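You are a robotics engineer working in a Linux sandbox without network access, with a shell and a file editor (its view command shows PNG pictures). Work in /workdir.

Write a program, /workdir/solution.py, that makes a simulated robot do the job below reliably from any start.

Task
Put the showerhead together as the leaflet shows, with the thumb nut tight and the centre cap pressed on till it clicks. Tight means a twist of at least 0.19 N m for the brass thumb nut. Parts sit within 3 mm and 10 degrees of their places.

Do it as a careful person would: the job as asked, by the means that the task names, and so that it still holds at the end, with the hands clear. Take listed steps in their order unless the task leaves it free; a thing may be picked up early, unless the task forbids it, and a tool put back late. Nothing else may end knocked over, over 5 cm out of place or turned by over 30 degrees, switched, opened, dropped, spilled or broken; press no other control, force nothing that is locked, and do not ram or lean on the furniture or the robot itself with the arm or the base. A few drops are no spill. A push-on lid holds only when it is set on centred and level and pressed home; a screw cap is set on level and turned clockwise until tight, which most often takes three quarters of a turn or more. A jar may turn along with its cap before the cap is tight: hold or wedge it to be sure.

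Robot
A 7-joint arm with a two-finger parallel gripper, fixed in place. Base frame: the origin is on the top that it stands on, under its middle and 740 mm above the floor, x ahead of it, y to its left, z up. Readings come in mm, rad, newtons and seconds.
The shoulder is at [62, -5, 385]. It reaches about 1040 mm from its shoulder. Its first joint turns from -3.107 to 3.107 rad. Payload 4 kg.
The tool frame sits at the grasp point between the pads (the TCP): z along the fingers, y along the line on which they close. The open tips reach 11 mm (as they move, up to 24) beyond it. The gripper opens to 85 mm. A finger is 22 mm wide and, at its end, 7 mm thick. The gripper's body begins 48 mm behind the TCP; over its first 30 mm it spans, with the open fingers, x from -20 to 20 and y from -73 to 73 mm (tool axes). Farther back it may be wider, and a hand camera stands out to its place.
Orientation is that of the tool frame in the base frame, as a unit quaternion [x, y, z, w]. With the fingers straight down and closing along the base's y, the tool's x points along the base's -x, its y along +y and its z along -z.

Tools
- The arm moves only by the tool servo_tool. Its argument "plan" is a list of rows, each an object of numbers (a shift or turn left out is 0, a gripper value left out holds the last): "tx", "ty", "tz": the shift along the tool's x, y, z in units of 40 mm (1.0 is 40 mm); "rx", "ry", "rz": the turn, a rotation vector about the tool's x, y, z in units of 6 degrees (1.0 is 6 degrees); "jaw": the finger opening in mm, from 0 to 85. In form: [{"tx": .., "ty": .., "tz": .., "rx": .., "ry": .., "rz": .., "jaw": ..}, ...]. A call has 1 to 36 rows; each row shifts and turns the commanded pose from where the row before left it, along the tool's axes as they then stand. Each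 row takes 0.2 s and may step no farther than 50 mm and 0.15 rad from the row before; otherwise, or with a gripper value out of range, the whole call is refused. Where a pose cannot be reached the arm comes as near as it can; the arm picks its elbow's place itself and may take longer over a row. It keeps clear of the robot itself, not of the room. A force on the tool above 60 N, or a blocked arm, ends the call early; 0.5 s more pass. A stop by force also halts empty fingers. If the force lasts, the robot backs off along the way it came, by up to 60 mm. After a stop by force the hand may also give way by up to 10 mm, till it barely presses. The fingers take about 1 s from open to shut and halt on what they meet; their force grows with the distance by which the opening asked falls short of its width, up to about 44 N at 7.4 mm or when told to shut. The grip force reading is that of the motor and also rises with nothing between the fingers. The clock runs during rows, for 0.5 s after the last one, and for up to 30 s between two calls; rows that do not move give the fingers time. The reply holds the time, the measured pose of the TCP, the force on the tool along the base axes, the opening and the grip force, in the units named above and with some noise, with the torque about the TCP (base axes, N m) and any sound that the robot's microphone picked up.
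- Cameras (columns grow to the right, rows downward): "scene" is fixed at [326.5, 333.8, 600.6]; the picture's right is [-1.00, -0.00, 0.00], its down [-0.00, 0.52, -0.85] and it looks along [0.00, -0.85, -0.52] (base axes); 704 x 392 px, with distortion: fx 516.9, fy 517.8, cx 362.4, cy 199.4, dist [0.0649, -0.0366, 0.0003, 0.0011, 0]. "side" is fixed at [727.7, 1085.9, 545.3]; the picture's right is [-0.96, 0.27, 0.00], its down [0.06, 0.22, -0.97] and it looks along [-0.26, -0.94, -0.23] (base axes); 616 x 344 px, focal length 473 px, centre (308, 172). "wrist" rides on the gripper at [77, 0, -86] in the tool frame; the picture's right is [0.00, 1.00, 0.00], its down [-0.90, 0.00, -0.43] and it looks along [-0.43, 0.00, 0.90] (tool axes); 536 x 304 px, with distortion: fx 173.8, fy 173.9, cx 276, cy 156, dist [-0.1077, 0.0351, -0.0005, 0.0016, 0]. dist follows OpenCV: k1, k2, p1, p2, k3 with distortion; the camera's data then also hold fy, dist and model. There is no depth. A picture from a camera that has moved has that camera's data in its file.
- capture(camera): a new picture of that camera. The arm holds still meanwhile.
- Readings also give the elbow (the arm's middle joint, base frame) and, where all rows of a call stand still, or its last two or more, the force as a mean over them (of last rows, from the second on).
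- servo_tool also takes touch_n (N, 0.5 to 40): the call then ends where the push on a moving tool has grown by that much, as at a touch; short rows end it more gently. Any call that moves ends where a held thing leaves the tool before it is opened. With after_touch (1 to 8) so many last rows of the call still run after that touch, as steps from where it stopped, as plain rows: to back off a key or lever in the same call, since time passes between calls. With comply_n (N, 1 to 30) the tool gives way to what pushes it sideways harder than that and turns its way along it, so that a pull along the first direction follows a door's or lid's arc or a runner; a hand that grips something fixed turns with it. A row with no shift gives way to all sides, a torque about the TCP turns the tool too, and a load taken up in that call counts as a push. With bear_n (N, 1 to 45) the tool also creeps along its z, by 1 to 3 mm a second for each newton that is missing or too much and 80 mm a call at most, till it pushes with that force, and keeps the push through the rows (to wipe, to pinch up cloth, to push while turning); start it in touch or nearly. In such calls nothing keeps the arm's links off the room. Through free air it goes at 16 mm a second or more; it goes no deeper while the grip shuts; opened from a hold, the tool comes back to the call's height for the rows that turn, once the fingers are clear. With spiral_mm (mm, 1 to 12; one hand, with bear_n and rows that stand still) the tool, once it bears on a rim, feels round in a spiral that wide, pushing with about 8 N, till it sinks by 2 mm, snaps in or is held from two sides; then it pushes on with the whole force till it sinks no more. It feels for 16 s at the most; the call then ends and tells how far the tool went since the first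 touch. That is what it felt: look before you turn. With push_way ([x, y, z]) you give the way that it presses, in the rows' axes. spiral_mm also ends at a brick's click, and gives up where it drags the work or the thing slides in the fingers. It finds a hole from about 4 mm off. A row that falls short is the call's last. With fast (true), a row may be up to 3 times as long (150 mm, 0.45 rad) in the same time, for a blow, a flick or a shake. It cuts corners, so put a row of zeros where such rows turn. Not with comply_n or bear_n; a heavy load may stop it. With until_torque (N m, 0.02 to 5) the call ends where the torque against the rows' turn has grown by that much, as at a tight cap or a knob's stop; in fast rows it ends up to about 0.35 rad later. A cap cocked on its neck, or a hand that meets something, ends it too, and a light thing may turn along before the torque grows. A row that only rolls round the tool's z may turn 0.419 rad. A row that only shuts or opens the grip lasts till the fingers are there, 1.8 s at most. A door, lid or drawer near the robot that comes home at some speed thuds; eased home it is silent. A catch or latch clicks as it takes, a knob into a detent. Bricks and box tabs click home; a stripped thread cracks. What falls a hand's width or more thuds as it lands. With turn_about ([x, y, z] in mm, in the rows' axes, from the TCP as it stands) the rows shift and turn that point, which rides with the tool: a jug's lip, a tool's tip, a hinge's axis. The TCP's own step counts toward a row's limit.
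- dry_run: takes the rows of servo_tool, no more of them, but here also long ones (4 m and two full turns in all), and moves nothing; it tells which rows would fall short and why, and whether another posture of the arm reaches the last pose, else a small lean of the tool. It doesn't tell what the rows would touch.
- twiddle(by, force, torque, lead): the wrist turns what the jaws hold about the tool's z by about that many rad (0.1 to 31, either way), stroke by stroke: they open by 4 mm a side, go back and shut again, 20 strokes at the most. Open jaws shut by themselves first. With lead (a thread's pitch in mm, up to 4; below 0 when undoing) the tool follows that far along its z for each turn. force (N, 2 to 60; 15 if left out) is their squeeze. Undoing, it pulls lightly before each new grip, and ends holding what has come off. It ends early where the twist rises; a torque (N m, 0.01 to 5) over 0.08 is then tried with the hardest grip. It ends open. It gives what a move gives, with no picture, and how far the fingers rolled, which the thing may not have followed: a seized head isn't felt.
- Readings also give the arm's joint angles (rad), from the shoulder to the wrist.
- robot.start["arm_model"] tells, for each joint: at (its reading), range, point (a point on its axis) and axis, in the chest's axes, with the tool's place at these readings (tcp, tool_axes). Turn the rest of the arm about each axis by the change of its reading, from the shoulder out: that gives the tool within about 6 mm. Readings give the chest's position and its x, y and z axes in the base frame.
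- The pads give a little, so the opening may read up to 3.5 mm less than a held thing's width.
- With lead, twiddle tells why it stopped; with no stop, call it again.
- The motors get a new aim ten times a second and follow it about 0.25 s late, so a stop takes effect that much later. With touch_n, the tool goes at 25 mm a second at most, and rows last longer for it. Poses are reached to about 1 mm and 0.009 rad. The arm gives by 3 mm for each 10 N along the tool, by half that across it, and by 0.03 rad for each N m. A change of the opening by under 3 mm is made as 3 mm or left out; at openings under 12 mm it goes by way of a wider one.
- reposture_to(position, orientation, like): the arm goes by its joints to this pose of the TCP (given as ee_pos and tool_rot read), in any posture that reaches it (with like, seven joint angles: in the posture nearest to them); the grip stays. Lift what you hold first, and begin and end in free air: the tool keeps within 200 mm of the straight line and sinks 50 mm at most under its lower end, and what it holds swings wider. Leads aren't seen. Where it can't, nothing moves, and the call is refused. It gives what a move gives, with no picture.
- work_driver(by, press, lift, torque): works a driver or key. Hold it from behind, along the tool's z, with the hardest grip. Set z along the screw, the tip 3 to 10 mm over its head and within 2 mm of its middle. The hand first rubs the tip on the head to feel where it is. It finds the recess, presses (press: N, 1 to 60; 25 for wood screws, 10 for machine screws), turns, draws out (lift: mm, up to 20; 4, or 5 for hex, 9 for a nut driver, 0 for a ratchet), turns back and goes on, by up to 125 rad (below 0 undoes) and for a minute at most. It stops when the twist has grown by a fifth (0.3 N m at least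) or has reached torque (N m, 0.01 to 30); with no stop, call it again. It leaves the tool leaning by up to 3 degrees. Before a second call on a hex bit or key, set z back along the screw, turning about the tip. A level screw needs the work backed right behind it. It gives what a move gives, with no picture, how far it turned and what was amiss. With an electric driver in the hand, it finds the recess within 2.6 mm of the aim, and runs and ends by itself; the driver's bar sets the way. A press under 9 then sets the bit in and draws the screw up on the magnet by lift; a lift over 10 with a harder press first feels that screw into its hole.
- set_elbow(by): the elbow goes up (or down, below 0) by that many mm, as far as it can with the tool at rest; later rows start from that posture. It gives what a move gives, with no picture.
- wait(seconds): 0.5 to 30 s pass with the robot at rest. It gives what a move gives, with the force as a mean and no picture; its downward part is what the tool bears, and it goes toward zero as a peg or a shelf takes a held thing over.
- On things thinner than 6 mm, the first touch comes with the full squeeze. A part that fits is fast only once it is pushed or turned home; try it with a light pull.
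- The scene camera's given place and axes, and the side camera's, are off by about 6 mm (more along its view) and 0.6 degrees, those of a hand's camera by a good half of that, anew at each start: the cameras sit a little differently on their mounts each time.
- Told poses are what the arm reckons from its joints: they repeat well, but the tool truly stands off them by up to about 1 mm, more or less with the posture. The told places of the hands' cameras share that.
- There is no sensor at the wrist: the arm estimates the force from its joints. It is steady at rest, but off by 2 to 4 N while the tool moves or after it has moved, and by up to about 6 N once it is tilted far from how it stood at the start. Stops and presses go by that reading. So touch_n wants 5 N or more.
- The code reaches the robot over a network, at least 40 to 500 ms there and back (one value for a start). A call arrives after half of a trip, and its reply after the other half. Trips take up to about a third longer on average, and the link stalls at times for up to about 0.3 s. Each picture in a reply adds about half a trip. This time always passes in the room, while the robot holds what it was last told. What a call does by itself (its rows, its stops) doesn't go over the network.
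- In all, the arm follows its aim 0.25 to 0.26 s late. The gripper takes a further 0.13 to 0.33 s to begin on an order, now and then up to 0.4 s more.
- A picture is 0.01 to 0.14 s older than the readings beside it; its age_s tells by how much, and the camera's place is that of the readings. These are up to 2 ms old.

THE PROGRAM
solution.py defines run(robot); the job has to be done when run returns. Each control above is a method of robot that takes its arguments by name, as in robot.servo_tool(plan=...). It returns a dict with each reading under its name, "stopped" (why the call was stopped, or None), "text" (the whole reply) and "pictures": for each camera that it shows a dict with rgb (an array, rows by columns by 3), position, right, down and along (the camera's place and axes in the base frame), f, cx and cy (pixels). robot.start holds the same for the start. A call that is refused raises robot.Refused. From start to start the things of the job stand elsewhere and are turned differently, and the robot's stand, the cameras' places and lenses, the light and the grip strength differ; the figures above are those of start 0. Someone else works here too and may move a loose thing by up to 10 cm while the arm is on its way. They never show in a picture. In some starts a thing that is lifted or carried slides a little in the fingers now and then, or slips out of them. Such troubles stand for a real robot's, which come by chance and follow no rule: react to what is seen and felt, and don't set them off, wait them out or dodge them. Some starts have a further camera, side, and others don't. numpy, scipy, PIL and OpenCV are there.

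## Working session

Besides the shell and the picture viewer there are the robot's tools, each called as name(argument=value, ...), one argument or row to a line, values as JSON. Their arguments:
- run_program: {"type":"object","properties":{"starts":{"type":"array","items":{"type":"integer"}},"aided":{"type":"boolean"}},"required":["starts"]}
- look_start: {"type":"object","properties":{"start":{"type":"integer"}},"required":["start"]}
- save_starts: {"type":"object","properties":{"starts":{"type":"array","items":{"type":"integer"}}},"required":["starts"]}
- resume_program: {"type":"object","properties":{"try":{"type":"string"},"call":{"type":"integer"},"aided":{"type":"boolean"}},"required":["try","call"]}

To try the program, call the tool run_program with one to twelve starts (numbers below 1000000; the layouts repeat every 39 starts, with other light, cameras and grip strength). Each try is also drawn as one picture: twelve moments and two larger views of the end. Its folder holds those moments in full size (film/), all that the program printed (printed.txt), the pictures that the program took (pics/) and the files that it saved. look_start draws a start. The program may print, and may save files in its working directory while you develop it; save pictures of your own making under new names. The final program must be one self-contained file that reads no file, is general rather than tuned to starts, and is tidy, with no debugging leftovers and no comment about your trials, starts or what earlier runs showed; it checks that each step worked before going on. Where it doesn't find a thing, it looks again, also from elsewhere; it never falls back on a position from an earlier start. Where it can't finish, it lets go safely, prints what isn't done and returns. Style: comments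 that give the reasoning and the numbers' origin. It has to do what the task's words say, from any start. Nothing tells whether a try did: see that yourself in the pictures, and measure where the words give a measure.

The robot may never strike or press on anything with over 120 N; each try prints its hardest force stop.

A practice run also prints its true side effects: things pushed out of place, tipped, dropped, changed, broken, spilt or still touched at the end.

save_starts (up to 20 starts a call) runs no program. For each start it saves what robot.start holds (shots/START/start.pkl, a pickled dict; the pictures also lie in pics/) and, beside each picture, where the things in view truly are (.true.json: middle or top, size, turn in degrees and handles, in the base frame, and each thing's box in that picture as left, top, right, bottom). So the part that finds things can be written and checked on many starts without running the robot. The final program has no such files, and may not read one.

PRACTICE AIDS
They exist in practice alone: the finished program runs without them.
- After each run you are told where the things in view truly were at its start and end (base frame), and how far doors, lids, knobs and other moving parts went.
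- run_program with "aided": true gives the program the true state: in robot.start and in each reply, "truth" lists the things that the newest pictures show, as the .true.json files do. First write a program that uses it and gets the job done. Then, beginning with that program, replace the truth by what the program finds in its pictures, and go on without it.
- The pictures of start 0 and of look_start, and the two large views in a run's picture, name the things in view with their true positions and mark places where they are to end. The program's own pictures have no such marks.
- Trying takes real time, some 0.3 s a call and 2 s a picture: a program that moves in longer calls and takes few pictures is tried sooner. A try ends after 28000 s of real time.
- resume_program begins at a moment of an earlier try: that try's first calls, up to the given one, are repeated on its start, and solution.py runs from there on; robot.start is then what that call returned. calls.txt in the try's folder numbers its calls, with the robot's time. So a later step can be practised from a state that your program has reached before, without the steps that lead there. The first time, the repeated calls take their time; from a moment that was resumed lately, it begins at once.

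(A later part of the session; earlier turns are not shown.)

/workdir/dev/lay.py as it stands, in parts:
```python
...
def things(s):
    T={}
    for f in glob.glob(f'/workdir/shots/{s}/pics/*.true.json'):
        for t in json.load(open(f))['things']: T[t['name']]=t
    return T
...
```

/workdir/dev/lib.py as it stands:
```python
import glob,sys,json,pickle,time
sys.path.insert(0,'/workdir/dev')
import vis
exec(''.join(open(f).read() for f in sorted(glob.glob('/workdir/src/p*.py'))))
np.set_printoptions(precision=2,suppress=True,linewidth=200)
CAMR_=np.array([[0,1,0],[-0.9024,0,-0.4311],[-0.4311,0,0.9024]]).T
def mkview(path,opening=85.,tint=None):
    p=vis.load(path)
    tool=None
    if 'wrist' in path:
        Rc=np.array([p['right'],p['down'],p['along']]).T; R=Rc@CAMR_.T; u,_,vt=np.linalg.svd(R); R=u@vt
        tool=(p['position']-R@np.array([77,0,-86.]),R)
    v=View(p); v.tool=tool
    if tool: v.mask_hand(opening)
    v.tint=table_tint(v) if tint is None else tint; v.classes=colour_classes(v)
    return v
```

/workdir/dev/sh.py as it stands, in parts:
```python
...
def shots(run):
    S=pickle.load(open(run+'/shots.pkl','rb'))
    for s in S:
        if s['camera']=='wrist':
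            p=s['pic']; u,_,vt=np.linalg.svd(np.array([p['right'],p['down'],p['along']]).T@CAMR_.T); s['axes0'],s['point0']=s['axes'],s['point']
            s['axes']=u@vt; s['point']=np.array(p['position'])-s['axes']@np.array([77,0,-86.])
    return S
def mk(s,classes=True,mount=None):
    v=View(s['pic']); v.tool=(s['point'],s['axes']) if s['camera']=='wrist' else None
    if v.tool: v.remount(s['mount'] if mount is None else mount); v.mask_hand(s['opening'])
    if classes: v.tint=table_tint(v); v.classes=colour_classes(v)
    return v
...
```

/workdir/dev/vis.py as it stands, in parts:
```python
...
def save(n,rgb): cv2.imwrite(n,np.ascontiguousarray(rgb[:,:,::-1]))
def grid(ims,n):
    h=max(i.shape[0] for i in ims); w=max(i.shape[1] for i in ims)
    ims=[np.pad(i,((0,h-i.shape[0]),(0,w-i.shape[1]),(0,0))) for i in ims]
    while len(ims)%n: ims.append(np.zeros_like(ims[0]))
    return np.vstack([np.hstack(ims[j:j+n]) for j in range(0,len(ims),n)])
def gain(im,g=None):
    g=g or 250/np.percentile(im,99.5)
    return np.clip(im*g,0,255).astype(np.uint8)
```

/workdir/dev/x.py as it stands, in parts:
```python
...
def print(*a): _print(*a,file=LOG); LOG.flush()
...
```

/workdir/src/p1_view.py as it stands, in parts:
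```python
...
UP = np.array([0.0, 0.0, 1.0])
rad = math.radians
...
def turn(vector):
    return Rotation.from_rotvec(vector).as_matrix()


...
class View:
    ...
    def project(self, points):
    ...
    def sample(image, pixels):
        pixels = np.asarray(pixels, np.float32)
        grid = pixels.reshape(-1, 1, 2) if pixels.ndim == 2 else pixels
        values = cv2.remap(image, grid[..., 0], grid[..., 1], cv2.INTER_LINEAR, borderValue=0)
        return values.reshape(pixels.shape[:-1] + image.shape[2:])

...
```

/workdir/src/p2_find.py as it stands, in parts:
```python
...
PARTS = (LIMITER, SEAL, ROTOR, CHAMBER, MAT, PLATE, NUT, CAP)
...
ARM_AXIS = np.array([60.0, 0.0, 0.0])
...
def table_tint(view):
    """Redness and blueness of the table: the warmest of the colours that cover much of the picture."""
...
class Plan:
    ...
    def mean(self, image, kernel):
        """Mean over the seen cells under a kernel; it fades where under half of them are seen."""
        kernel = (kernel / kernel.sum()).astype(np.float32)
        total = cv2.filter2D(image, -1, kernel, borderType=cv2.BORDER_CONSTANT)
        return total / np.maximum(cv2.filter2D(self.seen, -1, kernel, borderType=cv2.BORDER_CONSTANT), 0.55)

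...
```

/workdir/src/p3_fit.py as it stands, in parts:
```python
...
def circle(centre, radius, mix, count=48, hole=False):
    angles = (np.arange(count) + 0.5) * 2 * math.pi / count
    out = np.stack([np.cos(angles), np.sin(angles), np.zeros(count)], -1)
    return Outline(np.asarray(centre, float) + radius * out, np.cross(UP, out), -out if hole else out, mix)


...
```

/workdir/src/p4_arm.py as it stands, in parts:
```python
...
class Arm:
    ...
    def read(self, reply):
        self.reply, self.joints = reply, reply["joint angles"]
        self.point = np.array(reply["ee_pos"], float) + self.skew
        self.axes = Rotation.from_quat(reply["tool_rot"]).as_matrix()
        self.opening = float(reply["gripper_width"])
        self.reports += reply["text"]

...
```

View /workdir/start0/pics/000_scene.png

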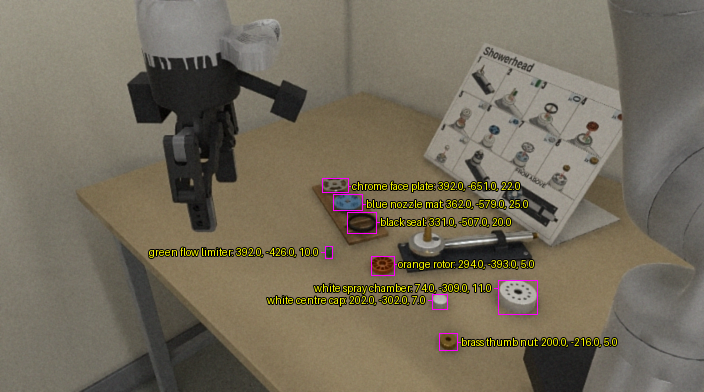

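```bash
cd /workdir && cat dev/vis.py dev/lay.py; ls runs; ls runs/023_start37; cat shots/0/pics/*scene*.true.json | head -c 3500; ls shots/0 shots/0/pics
```

```text
import numpy as np, cv2, json, glob, math
def load(path):
    d=json.load(open(path.replace('.png','.json')))
    for k in ('position','right','down','along','dist'):
        if k in d: d[k]=np.array(d[k],float)
    d['rgb']=cv2.imread(path)[:,:,::-1].copy()
    return d
def KD(p):
    return np.array([[p['f'],0,p['cx']],[0,p.get('fy',p['f']),p['cy']],[0,0,1.]]), np.array(p.get('dist',np.zeros(5)),float)
def proj(p,X):
    X=np.asarray(X,float); d=X-p['position']
    z=d@p['along']; x=d@p['right']/z; y=d@p['down']/z
    k1,k2,p1,p2,k3=p.get('dist',np.zeros(5)); r2=x*x+y*y; g=1+r2*(k1+r2*(k2+r2*k3))
    xd=x*g+2*p1*x*y+p2*(r2+2*x*x); yd=y*g+p1*(r2+2*y*y)+2*p2*x*y
    return np.stack([p['f']*xd+p['cx'],p.get('fy',p['f'])*yd+p['cy']],-1)
def ray(p,uv):
    K,D=KD(p); uv=np.asarray(uv,float).reshape(-1,1,2)
    n=cv2.undistortPointsIter(uv,K,D,None,None,(3,50,1e-9)).reshape(-1,2)
    return n[:,:1]*p['right']+n[:,1:]*p['down']+p['along']
def onz(p,uv,z):
    r=ray(p,uv); return p['position']+r*((z-p['position'][2])/r[:,2:])
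def plane(p,o,eu,ev,hu,hv,s):
    """resample picture on the plane o+u*eu+v*ev ; v up"""
    u=np.arange(-hu,hu+1e-9,s); v=np.arange(hv,-hv-1e-9,-s)
    U,V=np.meshgrid(u,v); X=np.array(o,float)+U[...,None]*np.array(eu,float)+V[...,None]*np.array(ev,float)
    m=proj(p,X).astype(np.float32)
    return cv2.remap(p['rgb'],m[...,0],m[...,1],cv2.INTER_CUBIC)
def ortho(p,c,h,s): return plane(p,c,[1,0,0],[0,1,0],h,h,s)
def save(n,rgb): cv2.imwrite(n,np.ascontiguousarray(rgb[:,:,::-1]))
def grid(ims,n):
    h=max(i.shape[0] for i in ims); w=max(i.shape[1] for i in ims)
    ims=[np.pad(i,((0,h-i.shape[0]),(0,w-i.shape[1]),(0,0))) for i in ims]
    while len(ims)%n: ims.append(np.zeros_like(ims[0]))
    return np.vstack([np.hstack(ims[j:j+n]) for j in range(0,len(ims),n)])
def gain(im,g=None):
    g=g or 250/np.percentile(im,99.5)
    return np.clip(im*g,0,255).astype(np.uint8)
exec(open('/workdir/dev/lib.py').read())
bodies=pickle.load(open('/workdir/dev/bodies.pkl','rb'))
def things(s):
    T={}
    for f in glob.glob(f'/workdir/shots/{s}/pics/*.true.json'):
        for t in json.load(open(f))['things']: T[t['name']]=t
    return T
if __name__=='__main__':
  print(type(bodies), bodies[0])
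  for s in range(39):
    T=things(s); b=[*bodies[s][0][:2],bodies[s][1]]
    B=np.array([b[0],b[1],0.]); 
    L=T.get('leaflet')
    out=f'{s:2d} B r{np.linalg.norm(B-ARM_AXIS):4.0f} az{math.degrees(azimuth(B)):5.0f} rel{math.degrees(wrap(b[2]-azimuth(B))):5.0f} |'
    if L:
        y=rad(L['yaw']); fr=np.array([math.sin(y),-math.cos(y),0]); al=heading(y); c=at_height(L['centre'],0)+96*fr
        out+=f' L r{np.linalg.norm(c-ARM_AXIS):4.0f} B({(B-c)@al:4.0f},{(B-c)@fr:4.0f}) |'
    for p in PARTS:
        t=[v for k,v in T.items() if p.name in k]
        if not t: out+=' ---'; continue
        P=at_height(t[0]['centre'],0)
        out+=f' {p.name.split()[-1][:3]} r{np.linalg.norm(P-ARM_AXIS):3.0f}'
        if L:
            u,v=(P-c)@al,(P-c)@fr
            d=math.hypot(max(abs(u)-210,0),max(v,0,-v-193))
            if d<150: out+=f'({u:.0f},{v:.0f})'
    print(out)
003_start4
004_start4
005_start4
006_start0
006_start12
006_start13
006_start35
006_start4
006_start9
007_start4
008_start4
009_start4
010_start4
011_start4
012_start4
013_start4
014_start4
015_start4
016_start4
017_start4
018_start4
019_start4
020_start0
020_start13
020_start14
020_start9
021_start0
022_start0
023_start13
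023_start25
023_start37
023_start9
024_start13
025_start9
calls.txt
film
film.png
log.txt
pics
printed.txt
shots.pkl
solution.py
{"time_s": 0.0, "things": [{"name": "green flow limiter", "centre": [392.0, -426.0, 10.0], "size": [13.0, 13.0, 19.0], "yaw": 19.0, "tilt": 0, "foot_top_z": [0.0, 19.0], "box": [325, 246, 332, 258]}, {"name": "black seal", "centre": [331.0, -507.0, 20.0], "size": [58.0, 58.0, 8.0], "yaw": 113.0, "tilt": 0, "foot_top_z": [16.0, 24.0], "box": [347, 212, 376, 233]}, {"name": "orange rotor", "centre": [294.0, -393.0, 5.0], "size": [42.0, 42.0, 10.0], "yaw": -46.0, "tilt": 0, "foot_top_z": [0.0, 10.0], "box": [371, 256, 394, 275]}, {"name": "white spray chamber", "centre": [74.0, -309.0, 11.0], "size": [58.0, 58.0, 21.0], "yaw": 171.0, "tilt": 0, "foot_top_z": [0.0, 21.0], "box": [498, 280, 537, 314]}, {"name": "blue nozzle mat", "centre": [362.0, -579.0, 25.0], "size": [57.0, 57.0, 9.0], "yaw": 133.0, "tilt": 0, "foot_top_z": [20.0, 29.0], "box": [333, 194, 362, 210]}, {"name": "chrome face plate", "centre": [392.0, -651.0, 22.0], "size": [58.0, 58.0, 4.0], "yaw": 98.0, "tilt": 0, "foot_top_z": [20.0, 24.0], "box": [322, 178, 348, 192]}, {"name": "brass thumb nut", "centre": [200.0, -216.0, 5.0], "size": [26.0, 26.0, 10.0], "yaw": -126.0, "tilt": 0, "foot_top_z": [0.0, 10.0], "box": [439, 333, 457, 350]}, {"name": "white centre cap", "centre": [202.0, -302.0, 7.0], "size": [24.0, 24.0, 13.0], "yaw": -97.0, "tilt": 0, "foot_top_z": [0.0, 13.0], "box": [432, 294, 447, 309]}]}shots/0:
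pics
start.pkl

shots/0/pics:
000_scene.json
000_scene.png
000_scene.true.json
000_side.json
000_side.png
000_side.true.json
000_wrist.json
000_wrist.png
000_wrist.true.json
```

```bash
cd /workdir && python3 dev/lay.py | cut -c1-220; python3 - <<'E'
exec(open('/workdir/dev/lay.py').read().split("if __name__")[0])
import collections
names=collections.Counter()
for s in range(39):
    for k,v in things(s).items():
        if not any(p.name in k for p in PARTS): names[(k,tuple(v['size']))]+=1
print(names)
E
```

```text
<class 'dict'> (array([ 210., -430.,   12.]), 3.3161256313323975)
 0 B r 455 az  -71 rel  -99 | lim r540 sea r575 rot r457 cha r309 mat r653 pla r731 nut r257 cap r334
 1 B r 524 az  -55 rel -115 | lim r770 sea r643 rot r589 cha r422 mat r719 pla r796 nut r407 cap r382
 2 B r 589 az  -74 rel  -96 | lim r491 sea r726 rot r395 cha r462 mat r759 pla r798 nut r509 cap r397
 3 B r 527 az  -60 rel -110 | lim r570 sea r634 rot r748 cha r258 mat r701 pla r770 nut r387 cap r477
 4 B r 533 az  -60 rel -110 | L r 630 B( -19, 278) | lim r428 sea r672 rot r696 cha r481 mat r749 pla r827 nut r394 cap r318
 5 B r 535 az  -60 rel -110 | L r 612 B( -93, 275) | lim r734 sea r715 rot r630(-76,54) cha r414 mat r791 pla r867 nut r394 cap r548
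 6 B r 438 az  -63 rel -102 | L r 630 B( 136, 245) | lim r388 sea r545 rot r411 cha r278 mat r616 pla r688 nut r316 cap r452
 7 B r 560 az  -70 rel -100 | lim r365 sea r720 rot r636 cha r395 mat r797 pla r875 nut r438 cap r322
 8 B r 522 az  -54 rel -116 | lim r720 sea r652 rot r739 cha r409 mat r725 pla r799 nut r391 cap r362
 9 B r 429 az  -56 rel -114 | L r 492 B(-151, 261) | lim r271 sea r598 rot r499(-129,95) cha r182 mat r663 pla r730 nut r306 cap r351
10 B r 533 az  -60 rel -110 | L r 682 B( -32, 251) | lim r609 sea r649 rot r481 cha r401 mat r727 pla r804(-277,134) nut r367 cap r405
11 B r 424 az  -78 rel  -92 | L r 655 B(  79, 241) | lim r407 sea r618(-76,123) rot r547 cha r275 mat r657 pla r701 nut r542(46,108) cap r336
12 B r 529 az  -22 rel -103 | L r 726 B(  89, 246) | lim r431 sea r669 rot r615 cha r621(45,124) mat r745 pla r822 nut r459 cap r499(242,67)
13 B r 542 az   24 rel   31 | lim r689 sea r457 rot r458 cha r865 mat r422 pla r399 nut r641 cap r629
14 B r 561 az   11 rel -136 | lim r424 sea r686 rot r547 cha r553 mat r738 pla r794 nut r554 cap r487
15 B r 502 az  -67 rel -103 | L r 587 B( -72, 231) | lim r385 sea r626 rot r545 cha r401(172,104) mat r705 pla r783 nut r349 cap r583(-72,78)
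16 B r 418 az  -65 rel -105 | L r 565 B(  28, 217) | lim r635 sea r583(-95,98) rot r643 cha r299 mat r651(-173,100) pla r720(-251,102) nut r290 cap r268
17 B r 524 az  -61 rel -109 | lim r691 sea r657 rot r409 cha r285 mat r735 pla r812 nut r360 cap r514
18 B r 545 az  -77 rel  -93 | lim r528 sea r668 rot r545 cha r397 mat r725 pla r784 nut r301 cap r458
19 B r 417 az  -56 rel -114 | L r 525 B(  26, 275) | lim r648 sea r588(-126,132) rot r790 cha r365 mat r636 pla r690 nut r297 cap r478
20 B r 472 az  -66 rel -104 | L r 643 B( -35, 297) | lim r508 sea r600 rot r541(14,120) cha r334 mat r675(-167,125) pla r752(-241,96) nut r374 cap r255
21 B r 393 az  -15 rel -110 | L r 552 B(  37, 240) | lim r494 sea r518 rot r513(-13,80) cha r207 mat r591 pla r666 nut r272 cap r310
22 B r 479 az  -74 rel  -96 | L r 649 B(  15, 290) | lim r582 sea r675(-133,142) rot r373 cha r415(201,132) mat r738 pla r804 nut r378 cap r309
23 B r 521 az  -56 rel -114 | lim r602 sea r673 rot r400 cha r257 mat r742 pla r812 nut r335 cap r332
24 B r 396 az   62 rel  -97 | L r 516 B( -63, 228) | lim r490 sea r542(-124,69) rot r796 cha r258 mat r606(-201,60) pla r673(-279,53) nut r463 cap r391
25 B r 523 az  -73 rel  -97 | lim r826 sea r658 rot r490 cha r349 mat r725 pla r796 nut r427 cap r446
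26 B r 575 az  -69 rel -101 | lim r600 sea r666 rot r538 cha r430 mat r739 pla r812 nut r277 cap r432
27 B r 445 az  -61 rel -109 | L r 487 B(-150, 233) | lim r342 sea r602 rot r307 cha r256 mat r680 pla r757 nut r287 cap r255
28 B r 439 az  -67 rel -103 | L r 648 B( 124, 228) | lim r357 sea r539 rot r366 cha r271 mat r616 pla r693 nut r530(92,76) cap r509(137,47)
29 B r 383 az  -66 rel -104 | lim r490 sea r577 rot r472 cha r379 mat r644 pla r713 nut r269 cap r294
30 B r 517 az   73 rel   27 | lim r661 sea r415 rot r464 cha r565 mat r354 pla r301 nut r800 cap r792
31 B r 527 az  -60 rel -110 | lim r387 sea r649 rot r651 cha r403 mat r693 pla r743 nut r551 cap r388
32 B r 568 az  -70 rel -100 | L r 687 B( -19, 209) | lim r425 sea r720(-122,89) rot r554 cha r431 mat r772(-197,109) pla r828(-272,128) nut r334 cap r469
33 B r 545 az  -75 rel  -95 | L r 683 B( -67, 215) | lim r646 sea r697(-155,90) rot r734 cha r566 mat r764(-230,67) pla r834(-305,44) nut r386 cap r434
34 B r 427 az   21 rel -146 | lim r528 sea r535 rot r795 cha r356 mat r598 pla r665 nut r477 cap r252
35 B r 549 az  -75 rel  -95 | lim r430 sea r706 rot r541 cha r459 mat r784 pla r862 nut r430 cap r389
36 B r 480 az  -76 rel  -94 | L r 656 B(  65, 186) | lim r833(-282,68) sea r637(-61,93) rot r363 cha r498 mat r707(-138,77) pla r778(-214,62) nut r393 cap r509(319,-4)
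37 B r 514 az  -19 rel   74 | L r 301 B( 243, 162) | lim r358 sea r389(117,106) rot r747 cha r520 mat r318(47,141) pla r252 nut r654 cap r664(359,-77)
38 B r 519 az  -71 rel  -99 | L r 644 B( -53, 267) | lim r383 sea r712(-185,108) rot r507 cha r388 mat r786(-262,91) pla r860(-337,74) nut r319 cap r497(153,69)
Counter({('leaflet', (420.0, 193.0, 265.0)): 21, ('oak peg board', (230.0, 84.0, 26.0)): 13, ('kitchen roll', (112.0, 112.0, 230.0)): 5})
```

```bash
cd /workdir && cat > dev/t20.py <<'E'
exec(open('/workdir/dev/lay.py').read().split("if __name__")[0])
class Room:
    CELL=10.0
    def __init__(self):
        steps=np.arange(-1200,1201,self.CELL); x,y=np.meshgrid(steps,steps)
        self.points=np.stack([x,y,0*x],-1); self.ground=np.zeros(x.shape,np.uint8)
    def add(self,view):
        bare=(view.sample(view.classes['ground'],view.project(self.points))>0.5).astype(np.uint8)
        self.ground|=cv2.morphologyEx(bare,cv2.MORPH_OPEN,np.ones((5,5)))
        count,labels,stats,_=cv2.connectedComponentsWithStats(self.ground)
        top=cv2.fillConvexPoly(np.zeros_like(self.ground),cv2.convexHull(cv2.findNonZero(self.ground)),1)
        unknown=top&(1-self.ground)&(np.linalg.norm(self.points-ARM_AXIS,axis=-1)>150)
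        self.tall=cv2.morphologyEx(unknown,cv2.MORPH_OPEN,cv2.getStructuringElement(cv2.MORPH_ELLIPSE,(10,10)))
        self.top=top
def show(room,T,s):
    im=np.zeros(room.ground.shape+(3,),np.uint8); im[room.top>0]=70; im[room.ground>0]=(200,170,110); im[room.tall>0]=(200,0,0)
    f=lambda p:(int(round((p[0]+1200)/10)),int(round((p[1]+1200)/10)))
    for k,t in T.items():
        if k in('leaflet','kitchen roll'):
            A=turn(UP*rad(t['yaw'])); c=np.array(t['centre'])+np.array([[a*t['size'][0]/2,b*t['size'][1]/2,0] for a,b in((-1,-1),(1,-1),(1,1),(-1,1))])@A.T
            cv2.polylines(im,[np.array([f(p) for p in c])],True,(0,255,255))
        elif 'oak' not in k: cv2.circle(im,f(t['centre']),1,(0,0,255),-1)
    cv2.circle(im,f(ARM_AXIS),5,(255,255,255))
    im=im[::-1,60:].copy(); cv2.putText(im,str(s),(2,14),0,0.5,(255,255,255)); return im
if __name__=='__main__':
    ims=[]
    for s in range(39):
        r=Room()
        for f in sorted(glob.glob(f'/workdir/shots/{s}/pics/*.png')): r.add(mkview(f))
        ims.append(show(r,things(s),s))
    vis.save('/workdir/dev/o.png',vis.grid(ims,10))
E
python3 dev/t20.py
```

```text
(no output)
```

View /workdir/dev/o.png

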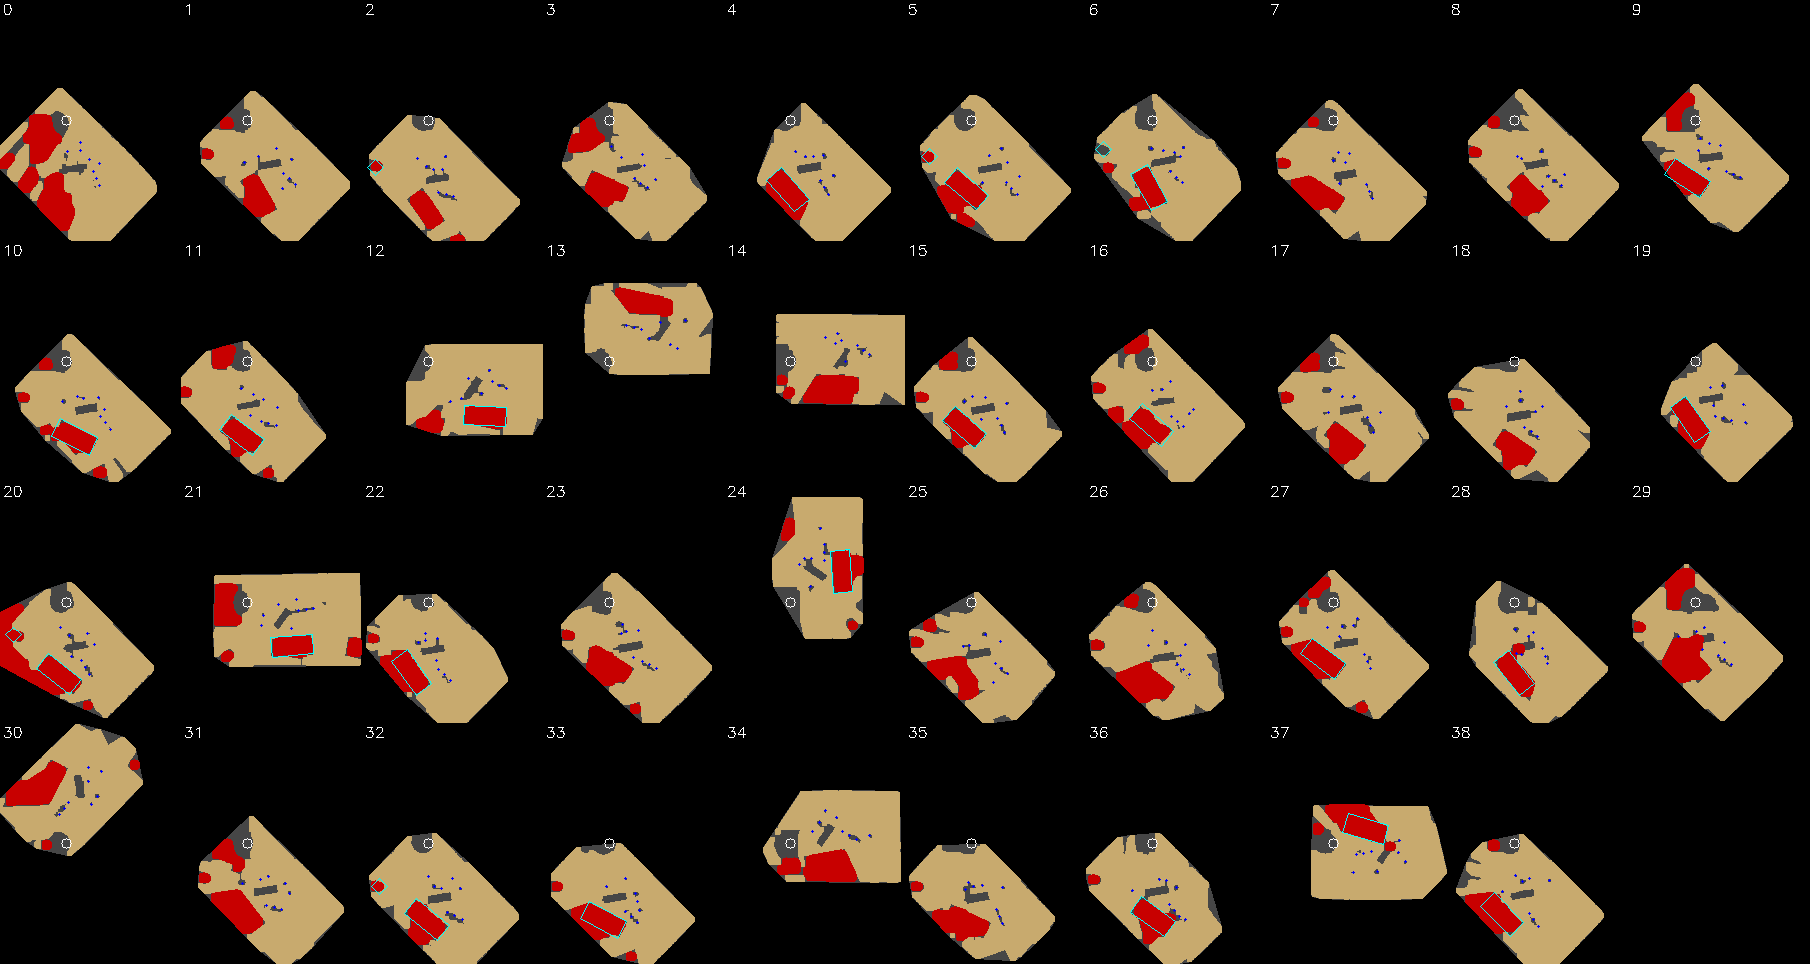

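```bash
cd /workdir && cat > dev/t21.py <<'E'
exec(open('/workdir/dev/sh.py').read())
exec(open('/workdir/dev/t20.py').read().split("if __name__=='__main__'")[0])
ims=[]
for run in sorted(glob.glob('/workdir/runs/019*')+glob.glob('/workdir/runs/020*')+glob.glob('/workdir/runs/023*')):
    s=int(run.split('start')[1]); r=Room(); T=things(s)
    for f in sorted(glob.glob(f'/workdir/shots/{s}/pics/*.png')): r.add(mkview(f))
    S=[x for x in shots(run) if x['camera']!='wrist' or x['point'][2]>250]
    for k,x in enumerate(S):
        r.add(mk(x))
        if k in(1,len(S)-1):
            im=show(r,T,s); ys,xs=np.nonzero(r.top[::-1,60:]); c=(int(xs.mean()),int(ys.mean()))
            ims.append(cv2.resize(cv2.getRectSubPix(im,(150,150),c),None,fx=2,fy=2,interpolation=cv2.INTER_NEAREST))
vis.save('/workdir/dev/o.png',vis.grid(ims,6))
E
python3 dev/t21.py
```

```text
(no output)
```

View /workdir/dev/o.png

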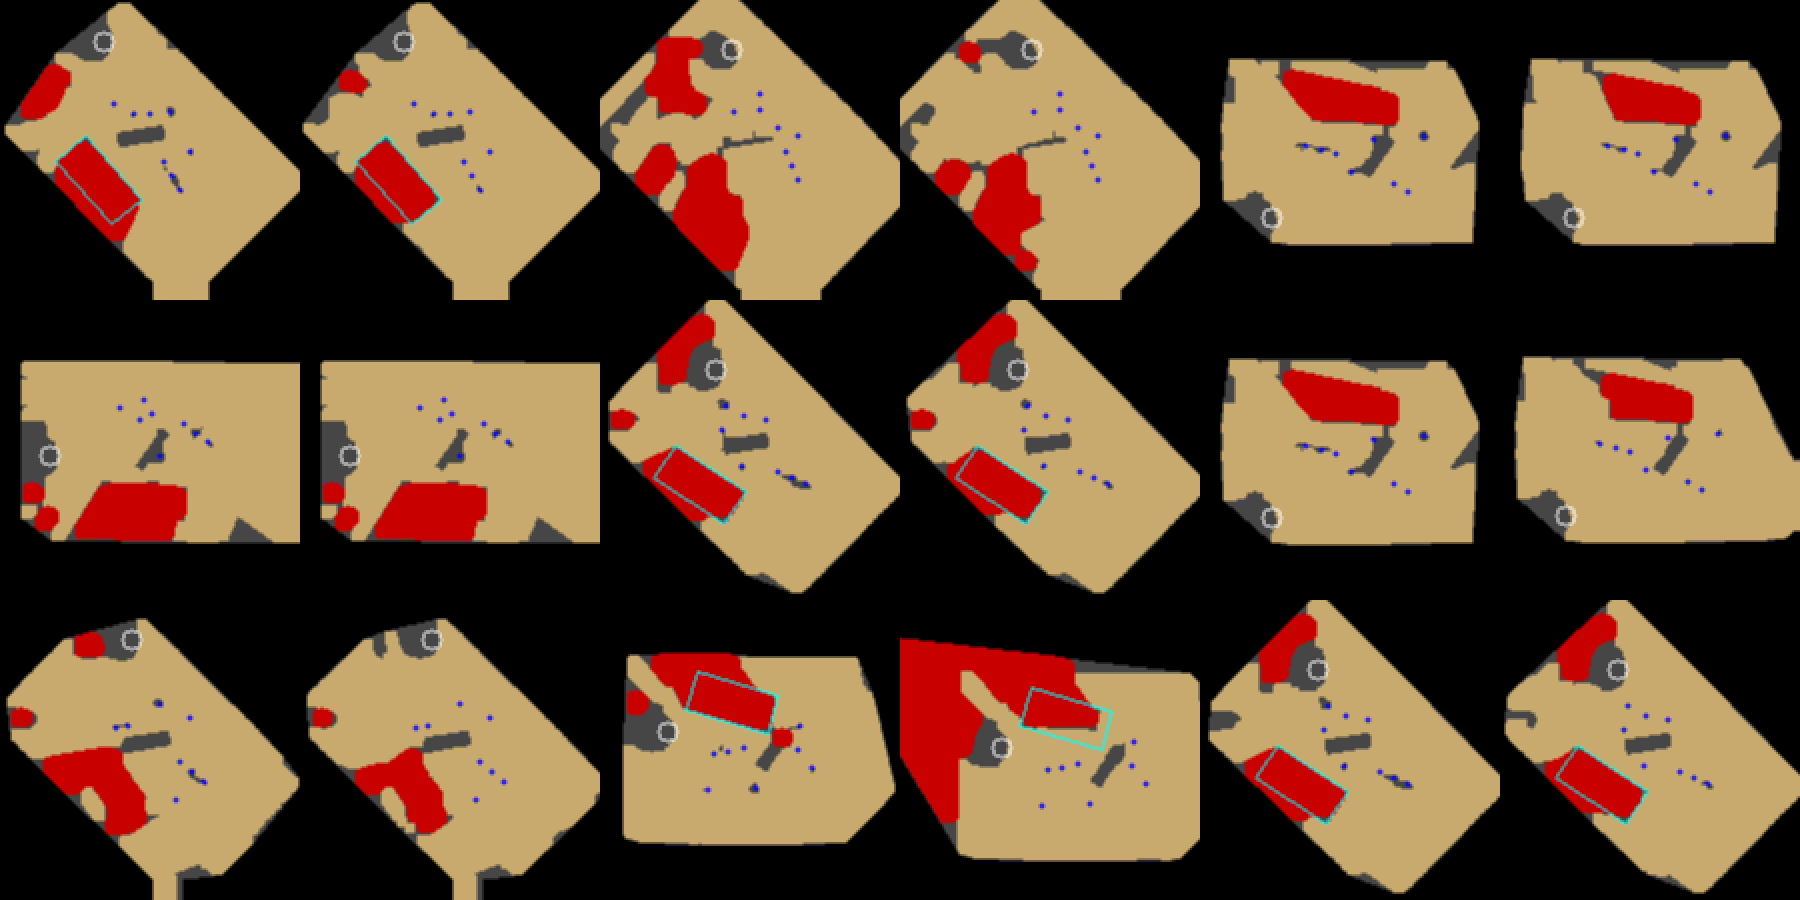

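```bash
cd /workdir && cat > dev/t22.py <<'E'
exec(open('/workdir/dev/lib.py').read())
ims=[]
for s in map(int,sys.argv[1:]):
    for f in sorted(glob.glob(f'/workdir/shots/{s}/pics/*.png')):
        v=mkview(f); im=vis.gain(v.rgb); m=im.copy(); m[...,2]=np.clip(m[...,2]*0.5+v.classes['table']*160,0,255); m[...,0]=np.clip(m[...,0]*0.5+v.classes['oak']*160,0,255); m[...,1]//=2
        ims+= [cv2.resize(x,(470,262),interpolation=cv2.INTER_AREA) for x in (im,m)]
vis.save('/workdir/dev/o.png',vis.grid(ims,4))
E
python3 dev/t22.py 0 25 20
```

```text
(no output)
```

View /workdir/dev/o.png

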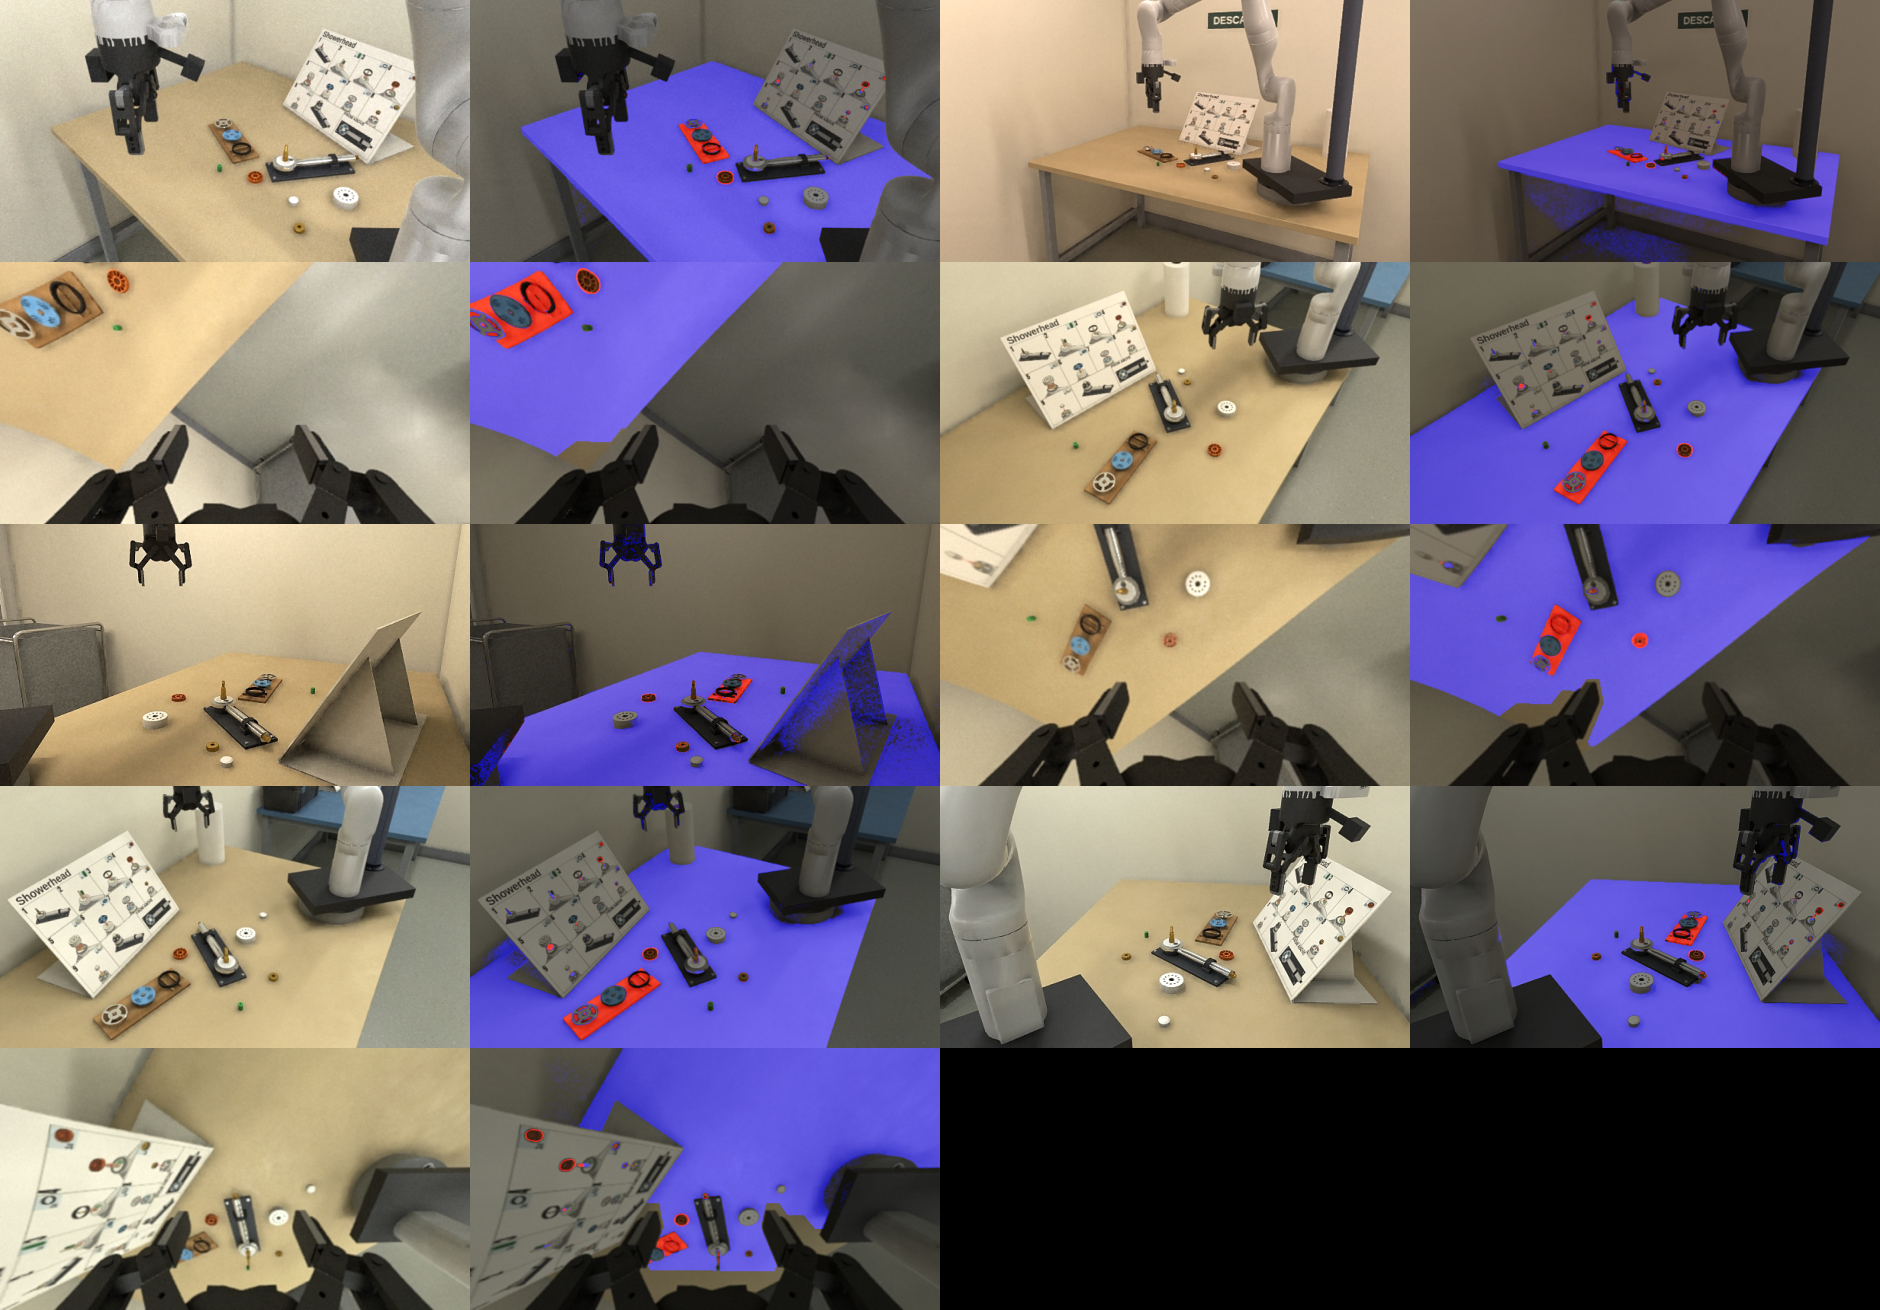

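```bash
cd /workdir && cat > dev/t23.py <<'E'
exec(open('/workdir/dev/sh.py').read())
for run in sorted(glob.glob('/workdir/runs/020*')+glob.glob('/workdir/runs/023*')):
    T=[]
    for x in shots(run):
        if x['camera']=='wrist':
            v=mk(x,False); T.append([*table_tint(v),np.median(v.rgb[v.free>0])])
    T=np.array(T); m=np.median(T,0); d=T-m
    print(run[-12:],m,'p5/95',np.percentile(d,5,axis=0),np.percentile(d,95,axis=0),'out',[(k,d[k,:2].round(2).tolist()) for k in range(len(d)) if abs(d[k,:2]).max()>0.045])
E
python3 dev/t23.py
```

```text
s/020_start0 [ 0.14 -0.29 97.  ] p5/95 [  0.    -0.01 -10.3 ] [0.01 0.01 9.3 ] out []
/020_start13 [  0.15  -0.29 105.  ] p5/95 [  0.   0. -11.] [ 0.01  0.01 15.3 ] out []
/020_start14 [  0.15  -0.29 140.  ] p5/95 [ -0.01  -0.04 -13.6 ] [ 0.01  0.03 19.95] out [(24, [0.13, -0.13])]
s/020_start9 [  0.12  -0.26 126.  ] p5/95 [  0.    -0.15 -13.  ] [ 0.15  0.02 18.  ] out [(33, [0.16, -0.18]), (36, [0.16, -0.17]), (39, [0.15, -0.15])]
/023_start13 [  0.15  -0.29 109.  ] p5/95 [ -0.01  -0.05 -18.  ] [ 0.12  0.01 15.6 ] out [(20, [0.16, -0.19]), (30, [0.13, -0.06]), (34, [0.12, -0.05]), (35, [0.12, -0.05])]
/023_start25 [  0.14  -0.34 129.  ] p5/95 [ -0.    -0.02 -21.2 ] [ 0.01  0.   13.6 ] out []
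/023_start37 [  0.17  -0.34 130.  ] p5/95 [  0.    -0.01 -22.2 ] [ 0.    0.01 15.2 ] out [(44, [0.17, -0.17])]
s/023_start9 [  0.12  -0.26 128.  ] p5/95 [  0.    -0.04 -14.25] [ 0.02  0.02 15.25] out [(43, [0.02, -0.05])]
```

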